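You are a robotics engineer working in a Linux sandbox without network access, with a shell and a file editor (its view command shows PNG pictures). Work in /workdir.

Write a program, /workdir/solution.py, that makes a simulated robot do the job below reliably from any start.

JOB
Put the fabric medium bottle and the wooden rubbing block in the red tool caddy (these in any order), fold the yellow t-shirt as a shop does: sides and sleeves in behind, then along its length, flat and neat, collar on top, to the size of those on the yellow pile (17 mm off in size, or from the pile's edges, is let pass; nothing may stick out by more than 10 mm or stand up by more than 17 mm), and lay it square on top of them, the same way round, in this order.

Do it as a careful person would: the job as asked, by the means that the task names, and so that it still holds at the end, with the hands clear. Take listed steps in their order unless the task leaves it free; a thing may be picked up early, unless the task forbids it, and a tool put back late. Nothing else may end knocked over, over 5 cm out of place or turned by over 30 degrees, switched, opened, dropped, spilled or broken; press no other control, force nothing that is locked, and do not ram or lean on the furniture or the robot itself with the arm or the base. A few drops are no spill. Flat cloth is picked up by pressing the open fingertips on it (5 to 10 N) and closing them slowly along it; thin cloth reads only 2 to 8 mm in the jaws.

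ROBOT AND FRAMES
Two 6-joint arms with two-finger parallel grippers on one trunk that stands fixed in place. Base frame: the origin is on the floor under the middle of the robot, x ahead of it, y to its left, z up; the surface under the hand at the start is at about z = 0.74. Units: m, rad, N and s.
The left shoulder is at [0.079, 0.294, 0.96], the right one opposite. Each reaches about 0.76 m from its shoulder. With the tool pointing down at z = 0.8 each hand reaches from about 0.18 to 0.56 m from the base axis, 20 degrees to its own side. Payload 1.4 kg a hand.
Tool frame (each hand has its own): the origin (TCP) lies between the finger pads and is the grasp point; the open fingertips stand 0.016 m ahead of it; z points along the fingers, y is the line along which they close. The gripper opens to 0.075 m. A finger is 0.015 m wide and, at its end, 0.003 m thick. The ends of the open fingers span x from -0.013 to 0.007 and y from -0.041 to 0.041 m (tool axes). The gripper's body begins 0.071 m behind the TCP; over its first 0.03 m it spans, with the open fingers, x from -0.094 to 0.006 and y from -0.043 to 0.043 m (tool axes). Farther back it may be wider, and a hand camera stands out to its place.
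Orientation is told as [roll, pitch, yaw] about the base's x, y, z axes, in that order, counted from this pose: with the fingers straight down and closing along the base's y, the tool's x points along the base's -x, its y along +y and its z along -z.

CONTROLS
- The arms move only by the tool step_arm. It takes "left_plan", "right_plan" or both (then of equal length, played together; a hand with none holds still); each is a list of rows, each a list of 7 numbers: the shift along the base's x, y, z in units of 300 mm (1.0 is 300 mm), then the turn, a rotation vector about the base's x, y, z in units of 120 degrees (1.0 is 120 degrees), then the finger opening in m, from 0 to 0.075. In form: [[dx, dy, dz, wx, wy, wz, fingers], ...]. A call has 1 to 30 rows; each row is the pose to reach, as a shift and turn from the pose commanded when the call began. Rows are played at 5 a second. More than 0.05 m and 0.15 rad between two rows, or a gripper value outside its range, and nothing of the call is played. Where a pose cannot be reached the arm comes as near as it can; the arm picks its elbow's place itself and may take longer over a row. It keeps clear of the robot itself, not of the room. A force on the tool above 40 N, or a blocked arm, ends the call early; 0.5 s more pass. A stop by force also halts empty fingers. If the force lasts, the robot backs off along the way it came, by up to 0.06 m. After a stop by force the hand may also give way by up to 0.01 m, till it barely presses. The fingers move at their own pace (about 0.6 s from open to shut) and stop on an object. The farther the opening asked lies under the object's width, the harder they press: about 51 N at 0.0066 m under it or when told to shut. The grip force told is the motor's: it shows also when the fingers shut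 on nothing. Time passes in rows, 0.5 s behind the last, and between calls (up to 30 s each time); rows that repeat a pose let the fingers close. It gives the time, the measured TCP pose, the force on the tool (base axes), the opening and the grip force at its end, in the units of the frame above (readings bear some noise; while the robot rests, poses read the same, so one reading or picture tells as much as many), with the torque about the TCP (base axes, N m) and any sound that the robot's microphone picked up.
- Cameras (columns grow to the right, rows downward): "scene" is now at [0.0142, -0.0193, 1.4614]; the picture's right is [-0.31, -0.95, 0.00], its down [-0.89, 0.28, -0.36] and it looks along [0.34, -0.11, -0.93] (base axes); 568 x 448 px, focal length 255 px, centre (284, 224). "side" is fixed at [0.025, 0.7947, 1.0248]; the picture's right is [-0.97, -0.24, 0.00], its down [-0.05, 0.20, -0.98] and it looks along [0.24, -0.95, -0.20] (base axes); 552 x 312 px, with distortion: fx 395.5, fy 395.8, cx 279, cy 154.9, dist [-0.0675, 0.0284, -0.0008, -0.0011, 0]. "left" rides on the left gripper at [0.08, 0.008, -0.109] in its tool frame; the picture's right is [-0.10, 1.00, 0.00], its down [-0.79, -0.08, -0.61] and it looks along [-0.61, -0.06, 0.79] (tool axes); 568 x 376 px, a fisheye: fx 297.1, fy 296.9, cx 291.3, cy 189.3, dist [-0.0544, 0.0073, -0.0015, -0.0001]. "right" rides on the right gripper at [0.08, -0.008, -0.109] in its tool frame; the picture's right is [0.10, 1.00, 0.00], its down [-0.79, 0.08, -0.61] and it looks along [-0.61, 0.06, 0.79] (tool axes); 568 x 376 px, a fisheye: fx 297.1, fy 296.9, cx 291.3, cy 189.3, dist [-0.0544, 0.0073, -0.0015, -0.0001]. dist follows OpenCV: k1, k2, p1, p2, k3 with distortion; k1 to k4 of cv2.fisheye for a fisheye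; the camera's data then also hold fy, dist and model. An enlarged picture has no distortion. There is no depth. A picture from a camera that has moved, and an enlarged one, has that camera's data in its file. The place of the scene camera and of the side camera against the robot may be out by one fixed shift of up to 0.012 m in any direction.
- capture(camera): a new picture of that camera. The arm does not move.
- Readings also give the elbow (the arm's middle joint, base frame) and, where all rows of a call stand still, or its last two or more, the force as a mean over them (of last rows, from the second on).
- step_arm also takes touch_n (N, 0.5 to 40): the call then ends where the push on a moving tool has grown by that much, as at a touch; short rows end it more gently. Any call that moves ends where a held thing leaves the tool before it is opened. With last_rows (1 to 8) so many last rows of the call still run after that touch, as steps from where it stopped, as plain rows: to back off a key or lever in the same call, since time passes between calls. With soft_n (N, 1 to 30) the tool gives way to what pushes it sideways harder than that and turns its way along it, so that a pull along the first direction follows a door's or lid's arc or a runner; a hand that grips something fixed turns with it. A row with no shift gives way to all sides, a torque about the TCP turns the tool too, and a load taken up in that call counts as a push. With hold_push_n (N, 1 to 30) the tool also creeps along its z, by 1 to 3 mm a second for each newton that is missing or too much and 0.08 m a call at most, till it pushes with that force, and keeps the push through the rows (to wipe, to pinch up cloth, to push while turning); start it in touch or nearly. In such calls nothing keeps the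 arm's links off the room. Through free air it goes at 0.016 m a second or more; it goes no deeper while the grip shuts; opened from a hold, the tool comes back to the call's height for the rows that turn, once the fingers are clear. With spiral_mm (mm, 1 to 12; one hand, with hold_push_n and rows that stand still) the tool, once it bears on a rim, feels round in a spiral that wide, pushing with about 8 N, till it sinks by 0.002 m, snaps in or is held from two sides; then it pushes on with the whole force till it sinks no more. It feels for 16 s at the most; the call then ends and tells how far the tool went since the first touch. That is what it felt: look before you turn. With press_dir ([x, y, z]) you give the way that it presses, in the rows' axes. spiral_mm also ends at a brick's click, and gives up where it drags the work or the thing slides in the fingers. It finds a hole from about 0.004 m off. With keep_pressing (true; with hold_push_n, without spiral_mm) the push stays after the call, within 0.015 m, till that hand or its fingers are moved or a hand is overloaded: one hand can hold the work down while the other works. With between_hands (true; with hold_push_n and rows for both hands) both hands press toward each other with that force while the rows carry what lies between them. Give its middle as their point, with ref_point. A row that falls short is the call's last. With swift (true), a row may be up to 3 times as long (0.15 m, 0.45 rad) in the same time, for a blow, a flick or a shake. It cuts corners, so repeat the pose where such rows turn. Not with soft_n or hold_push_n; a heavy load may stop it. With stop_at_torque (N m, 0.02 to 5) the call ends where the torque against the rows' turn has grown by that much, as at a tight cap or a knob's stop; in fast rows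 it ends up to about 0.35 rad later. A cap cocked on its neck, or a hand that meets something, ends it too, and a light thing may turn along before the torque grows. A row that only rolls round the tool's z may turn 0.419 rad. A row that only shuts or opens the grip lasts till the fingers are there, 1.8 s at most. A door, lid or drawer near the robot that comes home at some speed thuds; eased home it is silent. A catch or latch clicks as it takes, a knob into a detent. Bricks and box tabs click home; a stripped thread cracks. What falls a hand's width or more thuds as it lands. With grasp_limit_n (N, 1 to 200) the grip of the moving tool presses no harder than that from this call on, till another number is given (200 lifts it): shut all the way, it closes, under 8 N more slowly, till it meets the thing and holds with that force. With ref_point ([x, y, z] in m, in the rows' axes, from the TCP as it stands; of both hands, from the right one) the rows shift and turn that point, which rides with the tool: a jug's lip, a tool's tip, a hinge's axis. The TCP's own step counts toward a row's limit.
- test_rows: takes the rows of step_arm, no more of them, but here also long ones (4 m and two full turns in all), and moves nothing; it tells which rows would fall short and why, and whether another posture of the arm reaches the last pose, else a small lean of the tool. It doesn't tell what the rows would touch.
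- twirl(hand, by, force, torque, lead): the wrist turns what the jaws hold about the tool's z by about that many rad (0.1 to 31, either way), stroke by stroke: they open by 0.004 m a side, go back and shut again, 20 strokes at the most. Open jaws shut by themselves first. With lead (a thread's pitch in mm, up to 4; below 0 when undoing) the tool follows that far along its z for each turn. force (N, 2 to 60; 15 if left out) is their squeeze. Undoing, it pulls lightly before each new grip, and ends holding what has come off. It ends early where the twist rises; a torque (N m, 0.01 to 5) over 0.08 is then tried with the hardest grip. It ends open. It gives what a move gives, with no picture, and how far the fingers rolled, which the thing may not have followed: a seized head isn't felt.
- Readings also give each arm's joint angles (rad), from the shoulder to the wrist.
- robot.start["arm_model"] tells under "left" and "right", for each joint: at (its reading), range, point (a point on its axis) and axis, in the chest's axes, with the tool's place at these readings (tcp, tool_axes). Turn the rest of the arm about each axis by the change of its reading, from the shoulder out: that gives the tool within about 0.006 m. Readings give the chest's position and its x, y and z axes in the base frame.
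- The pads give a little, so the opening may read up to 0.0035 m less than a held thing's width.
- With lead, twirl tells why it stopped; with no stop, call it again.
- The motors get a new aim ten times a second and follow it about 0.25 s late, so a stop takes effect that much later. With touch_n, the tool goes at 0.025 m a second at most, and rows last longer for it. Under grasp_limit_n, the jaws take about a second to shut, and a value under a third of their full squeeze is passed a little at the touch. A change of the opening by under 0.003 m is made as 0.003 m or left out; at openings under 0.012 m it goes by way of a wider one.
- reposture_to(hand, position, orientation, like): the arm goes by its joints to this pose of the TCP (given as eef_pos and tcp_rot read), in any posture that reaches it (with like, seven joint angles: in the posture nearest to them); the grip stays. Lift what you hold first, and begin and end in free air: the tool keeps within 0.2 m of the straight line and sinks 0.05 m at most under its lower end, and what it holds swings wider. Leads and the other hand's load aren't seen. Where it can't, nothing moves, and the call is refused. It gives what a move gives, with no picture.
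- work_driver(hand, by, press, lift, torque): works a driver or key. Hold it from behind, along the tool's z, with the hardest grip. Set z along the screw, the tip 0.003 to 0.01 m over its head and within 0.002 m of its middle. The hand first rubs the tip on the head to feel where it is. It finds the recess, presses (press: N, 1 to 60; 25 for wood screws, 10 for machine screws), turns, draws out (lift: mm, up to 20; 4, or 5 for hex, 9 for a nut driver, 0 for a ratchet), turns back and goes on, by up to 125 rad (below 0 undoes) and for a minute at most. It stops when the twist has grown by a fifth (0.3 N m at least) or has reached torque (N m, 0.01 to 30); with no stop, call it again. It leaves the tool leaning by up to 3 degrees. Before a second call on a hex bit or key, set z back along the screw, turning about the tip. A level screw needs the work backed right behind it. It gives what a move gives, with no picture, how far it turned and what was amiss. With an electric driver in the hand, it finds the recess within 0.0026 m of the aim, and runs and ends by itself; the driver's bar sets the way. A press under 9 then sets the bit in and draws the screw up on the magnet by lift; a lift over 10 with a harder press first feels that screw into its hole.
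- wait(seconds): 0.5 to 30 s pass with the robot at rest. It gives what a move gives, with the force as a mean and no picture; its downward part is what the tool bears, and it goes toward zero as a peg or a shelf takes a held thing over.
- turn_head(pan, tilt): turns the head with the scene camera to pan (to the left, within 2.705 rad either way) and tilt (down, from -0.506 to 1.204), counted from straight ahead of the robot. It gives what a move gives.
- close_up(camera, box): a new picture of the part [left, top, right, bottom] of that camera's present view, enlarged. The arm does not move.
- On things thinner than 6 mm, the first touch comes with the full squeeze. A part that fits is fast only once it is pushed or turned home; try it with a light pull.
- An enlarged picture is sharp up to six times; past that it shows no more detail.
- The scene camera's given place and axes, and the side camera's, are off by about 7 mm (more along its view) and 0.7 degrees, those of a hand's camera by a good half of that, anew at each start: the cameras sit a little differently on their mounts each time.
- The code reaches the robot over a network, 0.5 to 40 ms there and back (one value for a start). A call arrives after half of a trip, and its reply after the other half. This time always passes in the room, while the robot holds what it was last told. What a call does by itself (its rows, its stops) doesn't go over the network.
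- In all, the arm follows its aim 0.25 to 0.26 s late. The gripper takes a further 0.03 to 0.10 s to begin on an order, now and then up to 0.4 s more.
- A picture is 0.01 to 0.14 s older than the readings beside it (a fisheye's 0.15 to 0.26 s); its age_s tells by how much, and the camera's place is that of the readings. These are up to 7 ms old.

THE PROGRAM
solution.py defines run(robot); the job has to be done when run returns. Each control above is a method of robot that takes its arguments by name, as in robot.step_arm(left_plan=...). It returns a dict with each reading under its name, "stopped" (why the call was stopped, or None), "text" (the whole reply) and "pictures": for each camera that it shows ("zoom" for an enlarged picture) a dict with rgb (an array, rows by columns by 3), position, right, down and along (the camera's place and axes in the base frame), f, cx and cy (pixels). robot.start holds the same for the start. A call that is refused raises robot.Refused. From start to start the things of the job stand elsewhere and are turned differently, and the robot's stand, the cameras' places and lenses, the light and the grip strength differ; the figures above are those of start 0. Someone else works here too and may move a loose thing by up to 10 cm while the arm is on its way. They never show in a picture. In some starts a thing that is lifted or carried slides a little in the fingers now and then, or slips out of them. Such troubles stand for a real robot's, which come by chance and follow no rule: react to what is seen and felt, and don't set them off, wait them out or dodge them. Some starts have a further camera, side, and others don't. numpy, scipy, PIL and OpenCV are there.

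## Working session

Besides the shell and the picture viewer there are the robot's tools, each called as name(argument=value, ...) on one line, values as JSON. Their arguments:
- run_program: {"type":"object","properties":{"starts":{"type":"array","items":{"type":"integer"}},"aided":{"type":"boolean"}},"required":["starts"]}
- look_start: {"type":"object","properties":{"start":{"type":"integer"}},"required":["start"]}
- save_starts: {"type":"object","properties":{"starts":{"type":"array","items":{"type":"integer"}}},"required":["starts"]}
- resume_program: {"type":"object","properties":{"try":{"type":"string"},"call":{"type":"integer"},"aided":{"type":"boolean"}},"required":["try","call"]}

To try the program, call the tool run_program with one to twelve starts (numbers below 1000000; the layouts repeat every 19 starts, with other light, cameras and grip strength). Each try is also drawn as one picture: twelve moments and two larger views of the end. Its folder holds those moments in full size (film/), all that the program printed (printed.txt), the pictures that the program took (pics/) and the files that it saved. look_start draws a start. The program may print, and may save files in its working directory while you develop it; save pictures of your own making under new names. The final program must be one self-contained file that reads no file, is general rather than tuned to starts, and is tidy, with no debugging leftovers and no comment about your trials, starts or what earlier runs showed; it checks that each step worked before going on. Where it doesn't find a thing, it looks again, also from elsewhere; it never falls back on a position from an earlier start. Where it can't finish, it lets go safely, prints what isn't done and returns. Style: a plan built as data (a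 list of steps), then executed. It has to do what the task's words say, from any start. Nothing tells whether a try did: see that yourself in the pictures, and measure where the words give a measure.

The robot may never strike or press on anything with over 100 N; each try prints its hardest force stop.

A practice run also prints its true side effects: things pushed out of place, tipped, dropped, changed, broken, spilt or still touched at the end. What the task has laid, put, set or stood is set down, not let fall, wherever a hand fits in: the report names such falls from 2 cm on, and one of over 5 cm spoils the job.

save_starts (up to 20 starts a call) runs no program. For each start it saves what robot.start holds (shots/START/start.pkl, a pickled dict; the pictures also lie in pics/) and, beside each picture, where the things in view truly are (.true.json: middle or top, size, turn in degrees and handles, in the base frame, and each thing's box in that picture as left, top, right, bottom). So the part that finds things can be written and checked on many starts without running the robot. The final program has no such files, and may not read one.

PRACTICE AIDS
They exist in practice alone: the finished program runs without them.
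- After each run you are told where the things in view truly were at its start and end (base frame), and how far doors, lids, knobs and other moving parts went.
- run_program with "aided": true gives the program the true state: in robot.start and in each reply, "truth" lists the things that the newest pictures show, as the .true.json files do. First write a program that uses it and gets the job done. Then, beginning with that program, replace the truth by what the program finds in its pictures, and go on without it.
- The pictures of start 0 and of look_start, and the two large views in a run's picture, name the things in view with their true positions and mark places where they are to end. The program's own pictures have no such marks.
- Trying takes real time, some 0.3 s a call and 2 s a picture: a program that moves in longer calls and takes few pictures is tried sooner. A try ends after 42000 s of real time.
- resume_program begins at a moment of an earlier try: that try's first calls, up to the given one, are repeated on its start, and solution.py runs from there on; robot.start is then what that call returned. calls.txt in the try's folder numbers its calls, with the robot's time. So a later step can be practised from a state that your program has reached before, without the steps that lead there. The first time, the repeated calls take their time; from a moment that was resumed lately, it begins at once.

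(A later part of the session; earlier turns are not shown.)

```bash
cd /workdir; cat src/d_arms.py src/e_job.py
```

```text
# ---------------------------------------------------------------- arms

SHOULDERS = {"left": np.array([0.06, 0.3, 0.96]), "right": np.array([0.06, -0.3, 0.96])}
OTHER = {"left": "right", "right": "left"}
UPPER_ARM, FOREARM, CRANK = 0.264, np.hypot(0.245, 0.06), np.arctan2(0.06, 0.245)
JOINT_LOWS = np.array([-1.536, 0.035, -1.536, 0.035, -2.059]) + 0.05
JOINT_HIGHS = np.array([2.059, 3.054, 1.536, 3.107, 2.059]) - 0.05
LEAST_SLACK = 0.022
FINGERS_DOWN = np.diag([-1.0, 1.0, -1.0])
TCP_TO_TIP = np.array([-0.003, 0.0, 0.016])
# What sticks out of a hand, in tool axes from the fingertips: the wrist, the camera, the racks and
# the heels of the fingers; and the room that each, and last the wrist's motor, needs from things.
HAND_PARTS = np.array([(-0.041, 0, -0.1823), (0.083, 0, -0.125), (-0.04, 0.08, -0.10), (-0.04, -0.08, -0.10),
                       (-0.091, 0.043, -0.087), (-0.091, -0.043, -0.087)])
PART_ROOM = np.array([0.05, 0.028, 0.02, 0.02, 0.008, 0.008, 0.046])
WRIST_MOTOR = 0.06
# The room that the upper arm, the forearm and the hand's parts need from the other arm.
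ARM_ROOM = np.array([0.085] * 4 + [0.065] + [0.075] * 5 + [0.05] + [0.075, 0.025, 0.02, 0.02, 0.012, 0.012, 0.02])
ARM_MARGINS = (0.016, 0.028, 0.04, 0.004)
# Boxes as (least corner, greatest corner).
TABLE = (-1, -2, 0), (2, 2, TABLE_Z + 0.008)
PLATFORM = (-1, -0.46, 0), (0.178, 0.46, 0.842)
ROW_SHIFT, ROW_TURN = 0.043, 0.14
# How far an arm may lie from its readings, as a shift and an angle for each joint, and how much of that is play.
ARM_ERRORS = np.array([0.012, 0.01, 0.008, *np.radians([0.7, 0.4, 0.9, 3.0, 2.0, 1.5])])
ARM_PLAY = np.array([0.0015, 0.0015, 0.001, *np.radians([0.1, 0.1, 0.1, 0.5, 0.45, 0.4])])
DOWNWARD = {"press_dir": [0, 0, -1]}


def lean_changes(most_yaw, most_roll):
    """Changes of (yaw, pitch, roll), the least disturbing first."""
    changes = np.stack(np.meshgrid(np.arange(-most_yaw, most_yaw + 1, 6), np.arange(-60, 61, 2),
                                   np.arange(-most_roll, most_roll + 1, 3)), -1).reshape(-1, 3)
    return changes[np.argsort(np.square(changes * [1.5, 1, 1]).sum(1), kind="stable")]


ANY_CHANGES, PINCH_CHANGES = lean_changes(12, 63), lean_changes(48, 0)


def attitude(lean):
    """Tool axes for (yaw, pitch, roll). Pitch swings the fingertips ahead, roll swings them to the left."""
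    yaw, pitch, roll = np.moveaxis(np.asarray(lean, float), -1, 0)
    return Rotation.from_euler("ZXY", np.stack([yaw, roll, -pitch], -1), degrees=True).as_matrix() @ FINGERS_DOWN


@dataclass(frozen=True)
class Pose:
    """Where the fingertips are, how the hand leans and how far it is open."""
    tip: np.ndarray
    lean: np.ndarray
    opening: float

    @property
    def tcp(self):
        return self.tip - attitude(self.lean) @ TCP_TO_TIP

    def shifted(self, shift):
        return replace(self, tip=self.tip + shift)

    def opened(self, opening):
        return replace(self, opening=opening)

    def towards(self, other, part):
        return Pose(self.tip + part * (other.tip - self.tip),
                    np.add(self.lean, part * np.subtract(other.lean, self.lean)), other.opening)

    def row_to(self, other):
        turn = Rotation.from_matrix(attitude(other.lean) @ attitude(self.lean).T).as_rotvec()
        return [*(other.tcp - self.tcp) / 0.3, *turn / np.radians(120), other.opening]


PARKED = {"left": Pose(np.array([0.38, 0.42, 1.12]), (15, 60, 0), 0.045),
          "right": Pose(np.array([0.42, -0.42, 1.28]), (-15, 80, 0), 0.045)}


def arm_shape(hand, tip, axes):
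    """For each set of tool axes: points along the arm, and how much more it could stretch (0 past a joint's end)."""
    parts = tip + HAND_PARTS @ axes.transpose(0, 2, 1)
    wrist = parts[:, 0] - SHOULDERS[hand]
    azimuth = np.arctan2(wrist[:, 1], wrist[:, 0])
    turned = Rotation.from_euler("z", -azimuth[:, None]).as_matrix() @ axes @ FINGERS_DOWN
    pitch = np.arctan2(turned[:, 0, 2], turned[:, 2, 2])
    # Places in the arm's plane are complex numbers: up + outward * 1j.
    far = wrist[:, 2] + 1j * (np.hypot(wrist[:, 0], wrist[:, 1]) - 0.02) + 0.074 * np.exp(1j * pitch)
    bend = np.arccos(np.clip((abs(far) ** 2 - UPPER_ARM ** 2 - FOREARM ** 2) / (2 * UPPER_ARM * FOREARM), -1, 1))
    shoulder = np.angle(far) - np.angle(UPPER_ARM + FOREARM * np.exp(1j * bend))
    joints = np.stack([shoulder, bend + CRANK, pitch + np.pi - shoulder - bend - CRANK,
                       np.arccos(np.clip(turned[:, 1, 2], -1, 1)), np.arctan2(turned[:, 1, 0], turned[:, 1, 1])], 1)
    chain = np.hstack([np.outer(np.exp(1j * shoulder), np.linspace(0.05, UPPER_ARM, 5)),
                       far[:, None] - np.outer(np.exp(1j * (shoulder + bend + CRANK)), np.linspace(0.245, 0, 6)),
                       (far - (0.074 - 1j * WRIST_MOTOR) * np.exp(1j * pitch))[:, None]])
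    outward, azimuth = chain.imag + 0.02, azimuth[:, None]
    links = SHOULDERS[hand] + np.stack([outward * np.cos(azimuth), outward * np.sin(azimuth), chain.real], -1)
    within = ((joints > JOINT_LOWS) & (joints < JOINT_HIGHS)).all(1)
    return np.concatenate([links[:, :-1], parts, links[:, -1:]], 1), (UPPER_ARM + FOREARM - abs(far)) * within


def leverage(hand, pose):
    """How the fingertips shift and turn with a shift of the whole arm and with an error in each of its six joints."""
    axes, shoulder = attitude([pose.lean]), SHOULDERS[hand]
    elbow, forearm, wrist = arm_shape(hand, pose.tip, axes)[0][0, [4, 10, 11]]
    across = normed(np.cross(UP, wrist - shoulder))
    joints = np.array([UP, across, across, across, normed(np.cross(across, wrist - forearm)), axes[0, :, 2]])
    levers = pose.tip - np.array([shoulder, shoulder, elbow, forearm, wrist, wrist])
    return np.hstack([np.eye(6, 3), np.hstack([np.cross(joints, levers), joints]).T])


def spaced(at, ends, pace):
    """Evenly spaced rows ({hand: pose}) from one row to another."""
    need = 0.0
    for hand, end in ends.items():
        yaw, pitch, roll = np.radians(np.abs(np.subtract(end.lean, at[hand].lean)))
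        need = max(need, np.linalg.norm(end.tip - at[hand].tip) / pace, np.hypot(yaw + pitch, roll) / ROW_TURN)
    count = max(1, int(np.ceil(need - 1e-6)))
    return [{hand: at[hand].towards(end, k / count) for hand, end in ends.items()} for k in range(1, count + 1)]


def filled(start, rows, pace):
    """Some rows with as many more between them as a pace needs."""
    return [row for at, ends in zip([start] + rows, rows) for row in spaced(at, ends, pace)]


class Arms:
    """Moves the hands. Places are as the scene camera sees them; `errors` are what the arms' readings miss of that."""

    def __init__(self, robot):
        self.robot = robot
        self.reading = robot.start
        self.obstacles = {"table": TABLE, "platform": PLATFORM}
        self.errors = {hand: np.zeros(9) for hand in HANDS}
        self.doubts = {hand: np.diag(ARM_ERRORS) ** 2 for hand in HANDS}
        self.aim = {hand: self.measured(hand) for hand in HANDS}

    def width(self, hand):
        return self.reading[hand + "_width"]

    def offset(self, hand, pose):
        """How far the fingertips truly lie from where they are read, in some pose."""
        return leverage(hand, pose)[:3] @ self.errors[hand]

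    def as_read(self, hand, pose):
        return pose.shifted(-self.offset(hand, pose))

    def read(self, hand):
        turn = Rotation.from_euler("xyz", self.reading[hand + "_tcp_rot"])
        yaw, roll, pitch = turn.as_euler("ZXY", degrees=True)
        tip = self.reading[hand + "_eef_pos"] + turn.apply(FINGERS_DOWN @ TCP_TO_TIP)
        return Pose(tip, np.array([yaw, -pitch, roll]), min(self.width(hand), 0.075))

    def measured(self, hand):
        pose = self.read(hand)
        return pose.shifted(self.offset(hand, pose))

    def levelled(self, hand, pose):
        """The pose, rolled against the hand's present error, so that both fingertips are truly as high."""
        twist = np.degrees(leverage(hand, pose)[3:5] @ self.errors[hand])
        error = self.measured(hand).lean[2] - self.aim[hand].lean[2] + twist @ unit(pose.lean[0])
        return replace(pose, lean=pose.lean - np.clip([0, 0, error], -7, 7))

    def set_errors(self, hand, errors):
        self.aim[hand] = self.aim[hand].shifted(leverage(hand, self.aim[hand])[:3] @ (errors - self.errors[hand]))
        self.errors[hand] = errors

    def correct(self, hand, shift):
        """Notes that the whole arm lies so much farther on than was thought."""
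        self.set_errors(hand, self.errors[hand] + np.pad(shift, (0, 6)))

    def calibrate(self, hand, view, outline):
        """Weighs what a hand's camera shows of an outline against what is known of the arm (a Kalman step).

        Returns the view from where the camera truly is, or None if the outline is not seen.
        """
        pose = self.read(hand)
        levers, doubt = leverage(hand, pose), self.doubts[hand] + np.diag(ARM_PLAY) ** 2
        expected, spread = levers @ self.errors[hand], levers @ doubt @ levers.T
        view, tip = view.moved(expected, pose.tip), pose.tip + expected[:3]
        fit = register(view, outline, tip, spread, noise=5.0)
        if fit.matched < 160 or np.linalg.norm(fit.motion[:3]) > 0.04:
            return None
        gain = doubt @ levers.T
        self.set_errors(hand, self.errors[hand] + gain @ np.linalg.solve(spread, fit.motion))
        self.doubts[hand] = doubt - gain @ np.linalg.solve(np.eye(6) + fit.knowledge @ spread, fit.knowledge) @ gain.T
        return view.moved(fit.motion, tip)

    def allows(self, hand, tip, leans, other=None, margin=0.005, slack=LEAST_SLACK):
        """For each lean, whether the hand can be at tip with it, clear of things and of the other hand's pose."""
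        leans = np.atleast_2d(leans)
        offset = self.offset(hand, Pose(tip, leans[0], 0.0))
        points, spare = arm_shape(hand, tip - offset, attitude(leans))
        free = spare > slack
        parts = points[:, -len(PART_ROOM):]
        for low, high in [PLATFORM, *(np.subtract(box, offset) for box in self.obstacles.values())]:
            free &= (np.linalg.norm(parts - np.clip(parts, low, high), axis=2) > PART_ROOM).all(1)
        if other is not None:
            others = arm_shape(OTHER[hand], self.as_read(OTHER[hand], other).tip, attitude([other.lean]))[0][0]
            gaps = np.linalg.norm(points[free][:, :, None] - others, axis=3) - ARM_ROOM - ARM_ROOM[:, None]
            free[free] = (gaps > margin).all((1, 2))
        return free

    def posture(self, hand, pose, changes=ANY_CHANGES, **limits):
        """The pose, leaning as little otherwise as the arm needs; None if no lean will do."""
        for some in np.split(changes, [1, 100, 500, 1500, 3000, 6000]):
            if len(some):
                free = self.allows(hand, pose.tip, pose.lean + some, **limits)
                if free.any():
                    return replace(pose, lean=pose.lean + some[free.argmax()])
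        return None

    def move(self, ways, pace=ROW_SHIFT):
        """Takes each hand through its list of poses, leaning as it has to. Returns False if they are stopped."""
        wanted = filled(self.aim, [dict(zip(ways, leg)) for leg in zip(*ways.values())], pace)
        for margin in ARM_MARGINS:
            rows = [self._leaning(row, margin) for row in wanted]
            samples = [rows[k] for k in np.linspace(0, len(rows) - 1, min(len(rows), 30)).round().astype(int)]
            if "fall short" in self.robot.test_rows(**self._plans(samples))["text"]:
                continue
            if self.play(rows) or self.reading["stopped"]:
                return self.reading["stopped"] is None
            gaps = [sum(np.linalg.norm(row[hand].tip - self.aim[hand].tip) for hand in row) for row in wanted]
            wanted = wanted[np.argmin(gaps):]
        raise Trouble("an arm finds no clear way")

    def _leaning(self, row, margin):
        """The row, with leans that the arms can take. Where both hands move, the left one makes room for the right one."""
        row = dict(row)
        for hand in sorted(row, reverse=True):
            other = None if hand == "right" and "left" in row else {**self.aim, **row}[OTHER[hand]]
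            for room, slack in ((margin, LEAST_SLACK), (margin / 2, LEAST_SLACK), (0.0, 0.015), (-0.01, 0.008)):
                pose = self.posture(hand, row[hand], other=other, margin=room, slack=slack)
                if pose:
                    row[hand] = pose
                    break
        return row

    def _plans(self, rows):
        starts = {hand: self.as_read(hand, self.aim[hand]) for hand in rows[0]}
        return {hand + "_plan": [start.row_to(self.as_read(hand, row[hand])) for row in rows] for hand, start in starts.items()}

    def play(self, rows, pace=ROW_SHIFT, **options):
        """Plays rows ({hand: pose}) as they are. Returns whether they ran to their end."""
        rows = filled(self.aim, rows, pace)
        for part in np.array_split(np.array(rows), -(-len(rows) // 30)):
            self.reading = self.robot.step_arm(**self._plans(part), **options)
            ended = self.reading["stopped"] is None and "out of reach" not in self.reading["text"]
            for hand, pose in part[-1].items():
                self.aim[hand] = pose if ended else self.measured(hand).opened(pose.opening)
                if "hold_push_n" in options:
                    sink = self.measured(hand).tip[2] - 0.006 - self.aim[hand].tip[2]
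                    self.aim[hand] = self.aim[hand].shifted(sink * UP)
            if not ended:
                return False
        return True

    def settle(self, goals, keep=np.eye(3)):
        """Takes up most of the lag of the soft joints. `keep` projects out directions that must not be forced."""
        misses = {hand: keep @ (goal.tip - self.measured(hand).tip) for hand, goal in goals.items()}
        row = {hand: self.aim[hand].shifted(np.clip(0.7 * miss, -0.012, 0.012))
               for hand, miss in misses.items() if np.linalg.norm(miss) > 0.0035}
        if row:
            self.play([row])

    def grip(self, hands, opening, **options):
        return self.play([{hand: self.aim[hand].opened(opening) for hand in hands}], **options)

    def touch_down(self, hands, force):
        """Lets the hands creep down until they press with the force. Returns whether all of them do."""
        for _ in range(9):
            heights = {hand: self.measured(hand).tip[2] for hand in hands}
            self.play([{hand: self.aim[hand] for hand in hands}] * 3, hold_push_n=force, **DOWNWARD)
            hands = [hand for hand, z in heights.items()
                     if self.reading[hand + "_wrist_force"][2] < force + 8 * (z - self.measured(hand).tip[2] > 0.0015)]
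            if not hands:
                break
        return not hands

    def park(self, hands=HANDS, rise=0.05):
        """Takes the hands out of the scene camera's way, where the commanded poses are set anew."""
        self.move({hand: [self.aim[hand].shifted(rise * UP), PARKED[hand]] for hand in hands})
        for hand in hands:
            turn = Rotation.from_matrix(attitude(self.aim[hand].lean) @ FINGERS_DOWN)
            self.reading = self.robot.reposture_to(
                hand=hand, position=self.as_read(hand, self.aim[hand]).tcp.tolist(),
                orientation=turn.as_euler("xyz").tolist(), like=list(self.reading[hand + "_joint angles"]))

# ---------------------------------------------------------------- the job

class Job:
    """The robot, and what is known of the table."""

    def __init__(self, robot):
        self.robot = robot
        self.arms = Arms(robot)
        self.overview = None
        self.scene_error = np.zeros(6)
        self.camera_shifts = {hand: [] for hand in HANDS}
        self.table_edge = None
        self.shirt = None
        self.marks = None
        self.packet_length = None
        self.packet_edges = None
        self.pile = None
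        self.pile_top = None
        self.pile_home = None
        self.caddy = None
        self.things = {}

    def scene_view(self, picture):
        view = View(picture)
        return view.moved(self.scene_error, view.position)

    def look_round(self):
        self.overview = self.scene_view(self.robot.capture(camera="scene")["pictures"]["scene"])
        return self.overview

    def look(self, box):
        """An enlarged scene picture of a box on the table."""
        corners = [(x, y, z) for x in box[:2] for y in box[2:] for z in (TABLE_Z, TABLE_Z + 0.1)]
        pixels = np.clip(self.overview.project(corners), 0, self.overview.light.shape[::-1]).astype(int)
        reply = self.robot.close_up(camera="scene", box=[*pixels.min(0).tolist(), *pixels.max(0).tolist()])
        return self.scene_view(reply["pictures"]["zoom"])

    def sight(self, hand, outline):
        """Learns where a hand truly is from how its camera sees a known outline. Returns its view if it does."""
        view, pose = View(self.robot.capture(camera=hand)["pictures"][hand]), self.arms.read(hand)
        axes, shifts = attitude(pose.lean), self.camera_shifts[hand]
        if pose.opening > 0.04 and self.arms.aim[hand].opening > 0.04 and pose.tip[2] > CLOTH_Z + 0.04:
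            fingertips = pose.tip + [(0.01, side * (pose.opening / 2 + 0.0015), 0) for side in (1, -1)] @ axes.T
            shift = camera_shift(view, fingertips)
            shifts += [] if shift is None else [shift @ axes]
        view.position = view.position + axes @ np.median(shifts or [np.zeros(3)], 0)
        return self.arms.calibrate(hand, view, outline)

    def approach(self, goals):
        """Brings the hands in from above and from the left, which takes up the play in the joints alike each time."""
        self.arms.move({hand: [goal.shifted(raised(0.028 * unit(heading(goal.tip - SHOULDERS[hand]) + 90), 0.02)), goal]
                        for hand, goal in goals.items()})

    def home_in(self, goals, outline):
        """Brings the hands to their goals, looks, and returns how far each trails its command."""
        self.approach(goals)
        for hand in goals:
            self.sight(hand, outline)
        return {hand: self.arms.measured(hand).tip - self.arms.aim[hand].tip for hand in goals}

    def avoid(self, name, points, top):
        box = box_round(points, 0.0)
        self.arms.obstacles[name] = ((box[0], box[2], 0.0), (box[1], box[3], top))

    def set_pile(self, frame, top):
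        self.pile, self.pile_top = frame, top
        self.avoid("pile", frame.at(CORNERS * [FOLDED_LENGTH, FOLDED_WIDTH]), top)


def shirt_box(frame):
    return box_round(frame.place(SHIRT_OUTLINE), 0.03)


def see_print(job, near, z):
    """Looks for the print on top of the pile, first near a point, then all over the table. Also returns the view."""
    for _ in range(3):
        box = box_round(near, 0.19)
        view = job.look(box)
        for oval in find_prints(view, box, z):
            if not is_shirts_print(job, oval) and np.linalg.norm(oval.origin - near) < 0.12:
                return oval, view
        ovals = find_prints(job.look(TABLE_AREA), TABLE_AREA, z)
        near = next((oval.at(-PRINT_ON_PILE) for oval in ovals if not is_shirts_print(job, oval)), near)
    raise Trouble("the pile is not in view")


def is_shirts_print(job, oval):
    return job.shirt and np.linalg.norm(job.shirt.local(oval.origin) - [PRINT_ON_SHIRT, PRINT_FROM_COLLAR], axis=1).min() < 0.08


def see_pile(job, near):
    """The frame of the top shirt of the pile: the origin in its middle, u toward the collar."""
    oval, view = see_print(job, near, PILE_Z)
    guess = oval.shifted(-PRINT_ON_PILE)
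    return (fit_outline(view, guess, PILE_OUTLINE) or [guess])[0]


def survey(job):
    """Finds the shirt, the pile and the table's edge, and brings the cameras and the hands to agree."""
    arms = job.arms
    arms.park(rise=0.0)
    for pan, tilt in ((-0.15, 1.0), (-0.3, 1.1), (0.0, 0.9)):
        job.robot.turn_head(pan=pan, tilt=tilt)
        guess = guess_shirt(job.look_round())
        view = guess and job.look(shirt_box(guess))
        fit = guess and fit_outline(view, guess, SHIRT_OUTLINE, tilt=0.02)
        if fit:
            break
    else:
        raise Trouble("no flat t-shirt in view")
    shirt, job.scene_error = fit
    outline = chart(view.moved(job.scene_error, view.position), shirt_box(shirt), CLOTH_Z)
    arms.move({"left": [Pose(raised(shirt.at((0.1, 0.15)), 0.88), (-30, 0, 0), 0.045)],
               "right": [Pose(raised(shirt.at((0.28, -0.13)), 0.88), (0, 20, 0), 0.045)]})
    for hand in HANDS:
        job.sight(hand, outline)
    common = np.mean([arms.offset(hand, arms.aim[hand]) for hand in HANDS], 0) @ LEVEL
    job.scene_error[:3] -= common
    job.shirt = Frame(shirt.origin - common[:2], shirt.angle)
    for hand in HANDS:
        arms.correct(hand, -common)
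    arms.park(rise=0.0)

    view = job.look_round()
    green = view.patches(view.colour("table"), TABLE_AREA, [TABLE_Z], 0.01, cell=0.002)[0]
    job.table_edge = np.percentile(green[:, 0], 0.2)
    arms.obstacles["wall"] = ((-1, -2, 0), (2, green[:, 1].min() + 0.008, 2))
    others = [patch.mean(0) for patch in cloth_patches(view, TABLE_AREA, [PILE_Z], 0.02, cell=0.003)
              if np.linalg.norm(patch.mean(0) - job.shirt.at(SHIRT_MIDDLE)) > 0.2]
    job.pile_home = see_pile(job, (others or [job.shirt.origin])[0])
    job.set_pile(job.pile_home, PILE_Z)


# ---------------------------------------------------------------- the caddy

@dataclass(frozen=True)
class Thing:
    """Something to be put away. `place` and `set_yaws` are in the caddy's frame."""
    name: str
    find: object
    size: tuple
    height: float
    grip_height: float
    opening: float
    place: tuple
    set_yaws: tuple


BOTTLE = Thing("bottle", find_bottle, (0.04, 0.04), 0.1, 0.046, 0.075, (-0.05, 0.008), (-10, -30, 10))
BLOCK = Thing("block", find_block, (0.07, 0.042), 0.034, 0.026, 0.064, (0.032, -0.003), (12, 24, 36))
CARRY_HEIGHT = 0.08
CADDY_VIEWPOINT = (-0.05, -0.15)


def in_caddy(job, frame):
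    return (abs(job.caddy.local(frame.origin)) < CADDY_SIZE / 2 - 0.015).all()


def look_for(job, thing):
    """Looks for a thing and the caddy, first where they are kept, then all over the table."""
    middle = job.shirt.at(SHIRT_MIDDLE)
    for box in ((job.table_edge - 0.01, middle[0] + 0.17, middle[1] + 0.08, middle[1] + 0.52),
                (job.table_edge - 0.01, middle[0] + 0.35, middle[1] - 0.3, middle[1] + 0.6)):
        view = job.look(box)
        job.caddy = find_caddy(view, box) or job.caddy
        job.things = {other: other.find(view, box) for other in (BOTTLE, BLOCK)}
        if job.things[thing] and job.caddy:
            job.avoid("caddy", job.caddy.at(CORNERS * CADDY_SIZE), TABLE_Z + CADDY_HEIGHT)
            return job.things[thing]
    return None


def finger_room(job, thing, grip):
    """The least gap between the open fingers, set round `grip`, and whatever stands beside a thing."""
    fingers = grip.at([(0, side * (thing.opening / 2 + 0.003)) for side in (1, -1)])
    others = [(frame, other.size) for other, frame in job.things.items() if frame and other is not thing]
    return min(np.linalg.norm(np.maximum(abs(frame.local(fingers)) - np.divide(size, 2), 0), axis=1).min()
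               for frame, size in others + [(job.caddy, CADDY_SIZE)])


def roomiest(job, thing, grip):
    """The grip, shifted sideways so that a finger beside a neighbour goes down the middle of the gap."""
    play = (thing.opening - thing.size[1]) / 2
    return grip.shifted((0, max(np.linspace(-0.005, 0.005, 11), key=lambda aside: min(
        finger_room(job, thing, grip.shifted((0, aside))), play - abs(aside)))))


def hold_pose(thing, point, floor, lean):
    return Pose(raised(point, TABLE_Z + floor + thing.grip_height) + attitude(lean) @ TCP_TO_TIP, lean, thing.opening)


def grips(job, thing, frame):
    """The left hand's poses for taking a thing and for setting it in the caddy, with one pitch for both."""
    azimuth = heading(frame.origin - SHOULDERS["left"][:2])
    if thing is BOTTLE:
        yaws = sorted(0.7 * azimuth + np.array(sorted(range(-80, 81, 10), key=abs)),
                      key=lambda yaw: -min(finger_room(job, thing, Frame(frame.origin, yaw)), 0.025))
    else:
        yaws = [(frame.angle - azimuth + 70) % 180 + azimuth - 70]
    for roll, yaw, pitch, set_yaw in itertools.product((0, -10, 10, -20, 20), yaws, sorted(range(-36, 40, 2), key=abs), thing.set_yaws):
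        poses = (hold_pose(thing, roomiest(job, thing, Frame(frame.origin, yaw)).origin, 0.0, (yaw, pitch, roll)),
                 hold_pose(thing, job.caddy.at(thing.place), 0.004, (job.caddy.angle + set_yaw, pitch, 0)))
        if all(job.arms.allows("left", pose.tip, pose.lean)[0] for pose in poses):
            return poses
    raise Trouble(f"the {thing.name} is out of reach")


def left_hand_view(job):
    return job.sight("left", job.shirt.place(SHIRT_OUTLINE))


def hover_over(job, thing, frame):
    """Brings the left hand over a thing, following it if it has been moved. Returns where it is."""
    for _ in range(3):
        take, _ = grips(job, thing, frame)
        job.arms.move({"left": [replace(take, tip=raised(take.tip, max(TABLE_Z + thing.height + 0.03, 0.825)))]})
        view = left_hand_view(job)
        seen = thing.find(view, box_round(frame.origin, 0.15)) if view else frame
        if seen is None or np.linalg.norm(seen.origin - frame.origin) < 0.025:
            return seen
        frame = seen
    return None


def holds(job, thing):
    return abs(job.arms.width("left") - thing.size[1]) < 0.011


def pick_up(job, thing, take):
    """Lowers the open fingers round a thing, a little to one side if a finger lands on something, and lifts it."""
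    arms = job.arms
    arms.move({"left": [replace(take, tip=raised(take.tip, arms.aim["left"].tip[2]))]}, 0.03)
    for aside in (0.0, -0.004, 0.004, -0.008):
        above = take.shifted(raised(aside * unit(take.lean[0] + 90), thing.height - thing.grip_height + 0.034))
        arms.move({"left": [above]}, 0.03)
        for _ in range(2):
            arms.settle({"left": above}, keep=LEVEL)
        sink = arms.measured("left").tip[2] - take.tip[2]
        arms.play([{"left": arms.aim["left"].shifted(-sink * UP)}], pace=0.01, touch_n=12)
        if arms.measured("left").tip[2] < take.tip[2] + 0.009:
            arms.grip(["left"], 0.0, grasp_limit_n=35)
            return holds(job, thing) and arms.move({"left": [take.shifted(CARRY_HEIGHT * UP).opened(0.0)]}, 0.03)
        arms.play([{"left": arms.aim["left"].shifted(0.02 * UP)}])
    return False


def set_in_caddy(job, thing, put):
    """Looks at the caddy from beside it, then lowers what the left hand holds onto its floor."""
    arms = job.arms
    above = put.shifted(CARRY_HEIGHT * UP).opened(0.0)
    if not arms.move({"left": [replace(above, tip=raised(job.caddy.at(CADDY_VIEWPOINT), above.tip[2]))]}, 0.03):
        return
    view = left_hand_view(job)
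    seen = view and find_caddy(view, box_round(job.caddy.origin, 0.25))
    caddy = seen if seen and np.linalg.norm(seen.origin - job.caddy.origin) > 0.04 else job.caddy
    above = above.shifted(raised(caddy.at(thing.place) - job.caddy.at(thing.place), 0.0))
    if not arms.move({"left": [above.shifted(raised(-0.1 * caddy.axes[1], 0.0)), above]}, 0.03):
        return
    for _ in range(2):
        arms.settle({"left": above})
        arms.play([{"left": arms.aim["left"].shifted(-(CARRY_HEIGHT + 0.012) * UP)}], pace=0.008, touch_n=6)
        if arms.measured("left").tip[2] < put.tip[2] + 0.024 or not holds(job, thing):
            return
        inward = caddy.at(np.multiply(thing.place, (0.6, 0))) - caddy.at(thing.place)
        arms.play([{"left": above}, {"left": (above := above.shifted(raised(inward, 0.0)))}], pace=0.03)


def set_down_and_clear(job, hand, thing):
    """Lowers whatever the hand still holds until it is borne, opens the fingers and parks the hand."""
    arms = job.arms
    lowest = TABLE_Z + thing.grip_height - 0.024
    if holds(job, thing) and arms.measured(hand).tip[2] > lowest + 0.036:
        arms.play([{hand: replace(arms.aim[hand], tip=raised(arms.aim[hand].tip, lowest))}], pace=0.008, touch_n=6)
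    arms.grip([hand], max(0.056, arms.aim[hand].opening), grasp_limit_n=200)
    arms.park([hand], rise=max(0.88 - arms.aim[hand].tip[2], 0.0))


def put_in_caddy(job, thing):
    for _ in range(6):
        frame = look_for(job, thing)
        if frame is None:
            continue
        if in_caddy(job, frame):
            job.avoid(thing.name, frame.at(CORNERS * 0.024), TABLE_Z + thing.height + 0.004)
            return
        frame = hover_over(job, thing, frame)
        if frame:
            take, put = grips(job, thing, frame)
            if pick_up(job, thing, take):
                set_in_caddy(job, thing, put)
        set_down_and_clear(job, "left", thing)
    raise Trouble(f"the {thing.name} is not in the caddy")
```

```bash
cd /workdir; cat -n src/f_fold.py | sed -n 1,270p
```

```text
     1	
     2	# ---------------------------------------------------------------- cloth
     3	
     4	PINCH_OPENING, PINCH_PUSH = 0.045, 5
     5	FOUR_PLIES, BOTH_PLIES, ONE_PLY = 0.003, 0.0023, 0.0013
     6	RIDGE, HOVER = 0.018, 0.062
     7	# The way of the opening fingers as (outward, up, opening).
     8	RELEASE = [(0.008, 0.0, 0.024), (0.016, 0.03, 0.024)]
     9	
    10	
    11	def touching_height(pose):
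    12	    """How high the fingertips' middle is when their lowest corner is on the cloth."""
    13	    return CLOTH_Z + np.abs(np.sin(np.radians(pose.lean[1:]))) @ [0.01, pose.opening / 2]
    14	
    15	
    16	def pinch_pose(job, hand, point, yaw, pitch, **limits):
    17	    pose = Pose(raised(point, CLOTH_Z + 0.005), np.array([yaw, pitch, 0]), PINCH_OPENING)
    18	    return job.arms.posture(hand, pose, PINCH_CHANGES, **limits)
    19	
    20	
    21	def press_on(job, poses, lags):
    22	    """Sets the open fingertips on the cloth, level, and learns the arms' error in height from the touch."""
    23	    arms = job.arms
    24	    job.approach({hand: pose.shifted(0.04 * UP - lags[hand]) for hand, pose in poses.items()})
    25	    arms.play([{hand: arms.levelled(hand, pose).shifted(0.01 * UP - lags[hand]) for hand, pose in poses.items()}], pace=0.02)
    26	    if arms.touch_down(poses, PINCH_PUSH):
    27	        for hand, pose in poses.items():
    28	            arms.correct(hand, np.clip(touching_height(pose) - arms.measured(hand).tip[2], -0.02, 0.02) * UP)
    29	
    30	
    31	def pinch(job, places, outline, least=BOTH_PLIES, along=np.zeros(3)):
    32	    """Presses the open fingertips on the cloth and closes them along it.
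    33	
    34	    places gives each hand's (point, yaw, pitch); outline is cloth for the hands' cameras to go by.
    35	    In the direction `along` both hands have to miss their points alike.
    36	    """
    37	    arms, misses = job.arms, {}
    38	    poses = {hand: pinch_pose(job, hand, *place) or pinch_pose(job, hand, *place, slack=0.012)
    39	             for hand, place in places.items()}
    40	    if None in poses.values():
    41	        raise Trouble("the shirt is out of reach")
    42	    lags = job.home_in({hand: pose.shifted(HOVER * UP) for hand, pose in poses.items()}, outline)
    43	    for attempt in range(4):
    44	        for _ in range(4):
    45	            press_on(job, poses, lags)
    46	            for hand, pose in poses.items():
    47	                if along.any():
    48	                    job.sight(hand, outline)
    49	                misses[hand] = LEVEL @ (arms.measured(hand).tip - pose.tip)
    50	            print("misses", misses)  # DEV
    51	            if all(np.linalg.norm(misses[hand]) < 0.007 for hand in poses) and np.ptp(np.dot(list(misses.values()), along)) < 0.0015:
    52	                break
    53	            others = [misses[hand] @ along * along for hand in misses if hand not in poses]
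    54	            lags = {hand: lags[hand] + misses[hand] - sum(others) for hand in poses}
    55	            arms.play([{hand: arms.aim[hand].shifted(0.03 * UP) for hand in poses}])
    56	        else:
    57	            press_on(job, poses, lags)
    58	        arms.grip(poses, 0.0, hold_push_n=PINCH_PUSH, **DOWNWARD)
    59	        poses = {hand: pose.opened(pose.opening + 0.005) for hand, pose in poses.items()
    60	                 if not (least if attempt < 2 else ONE_PLY) <= arms.width(hand) < 0.016}
    61	        if not poses:
    62	            return
    63	        arms.play([{hand: arms.aim[hand].shifted(rise * UP).opened(pose.opening) for hand, pose in poses.items()}
    64	                   for rise in (0.01, 0.04)])
    65	    raise Trouble("the fingers get no hold on the shirt")
    66	
    67	
    68	def carry_cloth(job, ways, pace):
    69	    if not job.arms.move(ways, pace):
    70	        raise Trouble("an arm was stopped while it carried the shirt")
    71	    if min(map(job.arms.width, ways)) < 0.001:
    72	        raise Trouble("the shirt slipped out of the fingers")
    73	
    74	
    75	def let_go(job, hands, outward, way=RELEASE):
    76	    """Opens the fingers so that they wipe the pinched ridge outward, and takes the hands away."""
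    77	    arms, outward = job.arms, raised(outward, 0.0)
    78	    arms.move({hand: [arms.aim[hand].shifted(out * outward + up * UP).opened(opening) for out, up, opening in way]
    79	               for hand in hands}, pace=0.016)
    80	    arms.park(hands, rise=0.06)
    81	
    82	
    83	# ---------------------------------------------------------------- the sides
    84	
    85	HEM_POINT, SHOULDER_POINT, SIDE_POINT = np.array([(0.028, 0.098), (0.392, 0.098), (0.13, 0.135)])
    86	HEM_RANGE, STRIP_ANGLE, STRIP_Y = (0.26, 0.303), -5.0, -0.03
    87	TAUT = 0.012
    88	# The way of the held line as (distance to the right of where it ends, height): hanging free, down to
    89	# the right so that the right side lies face down, and back over it so that the left side goes under.
    90	ZIGZAG = [(-0.044, 0.361)] * 4 + [(0.041, 0.322), (0.174, 0.242), (0.251, 0.178),
    91	                                  (0.212, 0.178), (0.106, 0.058), (0.06, 0.026), (RIDGE, 0.012)]
    92	# For each hand: how much farther it goes before it turns back, and how it leans as it does.
    93	TURNING, TRAILING = {"left": 0.0, "right": 0.016}, {"left": -30, "right": 0}
    94	
    95	
    96	def locate_shirt(job, guess, outline):
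    97	    for _ in range(2):
    98	        view = job.look(shirt_box(guess))
    99	        fit = fit_outline(view, guess, outline)
   100	        if fit:
   101	            return fit[0], chart(view, shirt_box(fit[0]), CLOTH_Z)
   102	        guess = guess_shirt(job.look_round()) or guess
   103	    raise Trouble("the shirt does not lie flat where it can be seen")
   104	
   105	
   106	def hem_in_reach(job):
   107	    """Whether the left hand can pinch the hem with its fingers square to the fold line, and with some reach to spare."""
   108	    pose = pinch_pose(job, "left", job.shirt.at(HEM_POINT) + (0, -0.006), job.shirt.angle, 0)
   109	    return pose is not None and abs(pose.lean[0] - job.shirt.angle) < 15
   110	
   111	
   112	def shoulder_in_reach(job):
   113	    pose = pinch_pose(job, "right", job.shirt.at(SHOULDER_POINT), job.shirt.angle, 25, slack=0.035)
   114	    return pose is not None and pose.lean[1] < 34
   115	
   116	
   117	def pinch_and_draw(job, point, in_reach, beyond=0.0):
   118	    """Pinches the flat shirt with the left hand and draws it, away from its middle, till it is in reach."""
   119	    arms = job.arms
   120	    shirt, outline = locate_shirt(job, job.shirt, SHIRT_OUTLINE)
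   121	    pinch(job, {"left": (shirt.at(point), shirt.angle, 0)}, outline)
   122	    way = normed(point - SHIRT_MIDDLE)
   123	    for pull in np.arange(0, 0.16, 0.005):
   124	        job.shirt = shirt.shifted(pull * way)
   125	        if job.shirt.origin[0] < 0.212 or in_reach(job):
   126	            break
   127	    job.shirt = job.shirt.shifted(beyond * way)
   128	    left = Pose(arms.measured("left").tip + raised(job.shirt.origin - shirt.origin, 0.008),
   129	                np.array([*arms.aim["left"].lean[:2], -10]), 0.0)
   130	    right = pinch_pose(job, "right", job.shirt.at(SHOULDER_POINT), shirt.angle, 25)
   131	    carry_cloth(job, {"left": [arms.posture("left", left, other=right, margin=0.025) or left]}, 0.02)
   132	
   133	
   134	def take_hem(job):
   135	    """Pinches the left fold line at the hem. A shirt that lies too far to the right is first drawn by its side."""
   136	    if not hem_in_reach(job):
   137	        pinch_and_draw(job, SIDE_POINT, hem_in_reach, beyond=0.015)
   138	        let_go(job, ["left"], job.shirt.axes[1])
   139	    pinch_and_draw(job, HEM_POINT, shoulder_in_reach)
   140	
   141	
   142	def take_shoulder(job):
   143	    job.shirt, outline = locate_shirt(job, job.shirt, SHIRT_OUTLINE[SHIRT_OUTLINE[:, 0] > 0.24])
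   144	    pinch(job, {"right": (job.shirt.at(SHOULDER_POINT), job.shirt.angle, 25)}, outline)
   145	
   146	
   147	def fold_sides(job):
   148	    """Lifts the shirt by the held line and lays it down in a zigzag, which puts both sides in behind."""
   149	    arms = job.arms
   150	    crease = Frame(np.array([np.clip(job.table_edge + 0.02, *HEM_RANGE), STRIP_Y]), STRIP_ANGLE)
   151	    held = {hand: arms.measured(hand) for hand in HANDS}
   152	    line = held["right"].tip - held["left"].tip
   153	    ways = {}
   154	    for hand, u in (("left", -TAUT / 2), ("right", np.linalg.norm(line) + TAUT / 2)):
   155	        lean = np.array([arms.aim[hand].lean[0] + crease.angle - heading(line), arms.aim[hand].lean[1], 0])
   156	        ways[hand] = [replace(arms.aim[hand], tip=held[hand].tip + 0.04 * UP)]
   157	        ways[hand] += [Pose(raised(crease.at((HEM_POINT[0] + u, -aside - TURNING[hand] * (aside > 0.19))), CLOTH_Z + height),
   158	                            lean, 0.0) for aside, height in ZIGZAG]
   159	        ways[hand][-3:] = [replace(pose, lean=lean + (0, 0, TRAILING[hand])) for pose in ways[hand][-3:]]
   160	    carry_cloth(job, {hand: way[:5] for hand, way in ways.items()}, pace=0.025)
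   161	    carry_cloth(job, {hand: way[5:8] for hand, way in ways.items()}, pace=0.025)
   162	    carry_cloth(job, {hand: way[8:] for hand, way in ways.items()}, pace=0.025)
   163	    across = raised(crease.axes[1], 0.0)
   164	    arms.settle({hand: way[-1] for hand, way in ways.items()}, keep=np.outer(across, across))
   165	    let_go(job, HANDS, crease.axes[1])
   166	    job.shirt = crease.shifted((SHIRT_LENGTH, -FOLDED_WIDTH / 2))
   167	    job.hook("strip")  # DEV
   168	
   169	
   170	# ---------------------------------------------------------------- the partly folded shirt
   171	
   172	# From here on the shirt's frame has its origin on the middle line, level with the collar's tips.
   173	STRIP_THICKNESS, PACKET_THICKNESS = 0.011, 0.026
   174	
   175	
   176	def see_folded(job, length, z):
   177	    """A view of the partly folded shirt, and the points that it covers at height z."""
   178	    middle = job.shirt.shifted((-length / 2, 0))
   179	    for box in (box_round(middle.at(CORNERS * [length, FOLDED_WIDTH]), 0.06), TABLE_AREA):
   180	        view = job.look(box)
   181	        patches = cloth_patches(view, box, [z], length / 10)
   182	        if patches:
   183	            return view, min(patches, key=lambda patch: np.linalg.norm(patch.mean(0) - middle.origin))
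   184	    raise Trouble("the shirt is not in view")
   185	
   186	
   187	def folded_edges(view, points, thickness):
   188	    """The edges in space of the partly folded shirt: its rim half way up, its print on top."""
   189	    inside, outline = cKDTree(points[::7]), []
   190	    for part, inner in ((0.4, False), (1.0, True)):
   191	        edges = chart(view, box_round(points, 0.02), CLOTH_Z + part * thickness)
   192	        cover = inside.query_ball_point(edges[:, :2], 0.01, return_length=True)
   193	        outline.append(edges[(cover > 0) & ((cover > 36) == inner)])
   194	    return np.vstack(outline)
   195	
   196	
   197	def find_marks(job, view, points, floor, thickness):
   198	    """The middles of the collar and of the print of the partly folded shirt."""
   199	    oval = next(find_prints(view, box_round(points, 0.0), floor + thickness), None)
   200	    if oval is None:
   201	        raise Trouble("the shirt does not lie face up")
   202	    return np.array([find_collar(view, oval.shifted(-PRINT_FROM_COLLAR), floor + 0.003), oval.origin])
   203	
   204	
   205	def frame_through(marks, points):
   206	    """The frame in which two points lie at two marks, the first of them exactly."""
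   207	    return Frame(points[0], heading(points[0] - points[1]) - heading(marks[0] - marks[1])).shifted(-marks[0])
   208	
   209	
   210	def side_line(frame, points, side):
   211	    """A frame along the left (1) or right (-1) edge of the shirt with its sides folded in."""
   212	    u, v = frame.local(points).T
   213	    stations = np.arange(0.05 - SHIRT_LENGTH, -0.055, 0.01)
   214	    edge = [side * np.max(side * v[abs(u - station) < 0.002], initial=-1.0) for station in stations]
   215	    slope, offset = np.polyfit(stations, edge, 1)
   216	    return Frame(frame.at((0, offset)), frame.angle + np.degrees(np.arctan(slope)))
   217	
   218	
   219	def measure_strip(job):
   220	    """Sets the frame of the shirt with its sides folded in, and the places of its marks. Returns its width and edges."""
   221	    view, points = see_folded(job, SHIRT_LENGTH, CLOTH_Z + 0.4 * STRIP_THICKNESS)
   222	    marks = find_marks(job, view, points, CLOTH_Z, STRIP_THICKNESS)
   223	    job.shirt = Frame(marks[0], job.shirt.angle)
   224	    for _ in range(2):
   225	        left, right = (side_line(job.shirt, points, side) for side in (1, -1))
   226	        job.shirt = Frame((left.origin + right.origin) / 2, (left.angle + right.angle) / 2)
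   227	    job.marks = job.shirt.local(marks)
   228	    middle = (-SHIRT_LENGTH / 2, 0)
   229	    return np.linalg.norm(left.at(middle) - right.at(middle)), folded_edges(view, points, STRIP_THICKNESS)
   230	
   231	
   232	def measure_packet(job):
   233	    """Sets the frame, the length and the edges of the folded shirt."""
   234	    view, points = see_folded(job, FOLDED_LENGTH, CLOTH_Z + 0.4 * PACKET_THICKNESS)
   235	    job.shirt = frame_through(job.marks, find_marks(job, view, points, CLOTH_Z, PACKET_THICKNESS))
   236	    u, v = job.shirt.local(points).T
   237	    job.packet_length = -np.mean([u[abs(v - side * PINCH_ASIDE) < 0.008].min(initial=0.0) for side in (1, -1)])
   238	    job.packet_edges = folded_edges(view, points, PACKET_THICKNESS)
   239	
   240	
   241	# ---------------------------------------------------------------- the length
   242	
   243	# How far the last fold lies from the collar's tips, and each pinch from the middle line.
   244	FOLD_FROM_COLLAR, PINCH_ASIDE = 0.225, 0.06
   245	# How the hands are held across the shirt, as (yaw, pitch): leaning apart, with their bodies side by side.
   246	CROSS_LEANS = {"left": (-98, 38), "right": (78, 36)}
   247	# The way of the held fold as (distance from its farthest or nearest place, height): up and on, which draws the hem
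   248	# after it, then back over the hem half. It stays low, so that the sides and sleeves stay in.
   249	RISING = [(-0.03, 0.085), (0.0, 0.14)]
   250	TUCKING = [(0.11, 0.14), (0.055, 0.085), (0.02, 0.04), (0.0, 0.018)]
   251	FOLD_RANGE, FOLD_ADVANCE = (0.262, 0.525), 0.025
   252	
   253	
   254	def pinch_across(job, u, outline, least):
   255	    """Pinches the folded shirt near both its sides. Returns where in its frame each hand holds it."""
   256	    pinch(job, {hand: (job.shirt.at((u, side * PINCH_ASIDE)), *CROSS_LEANS[hand]) for hand, side in SIDES.items()},
   257	          outline, least=least, along=raised(job.shirt.axes[0], 0.0))
   258	    return {hand: job.shirt.local(job.arms.measured(hand).tip) for hand in HANDS}
   259	
   260	
   261	def held_pose(hand, point, z, tilt=0):
   262	    """A pose of a hand that holds the shirt across; a tilt swings its fingertips toward the collar."""
   263	    return Pose(raised(point, z), np.array([*CROSS_LEANS[hand], SIDES[hand] * tilt]), 0.0)
   264	
   265	
   266	def fold_length(job):
   267	    """Lifts the middle of the shirt and lays the collar half over the hem half, whose end is left curled under."""
   268	    width, outline = measure_strip(job)
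   269	    print("width", width, job.shirt, job.marks)  # DEV
   270	    held = pinch_across(job, -FOLD_FROM_COLLAR, outline, FOUR_PLIES)
```

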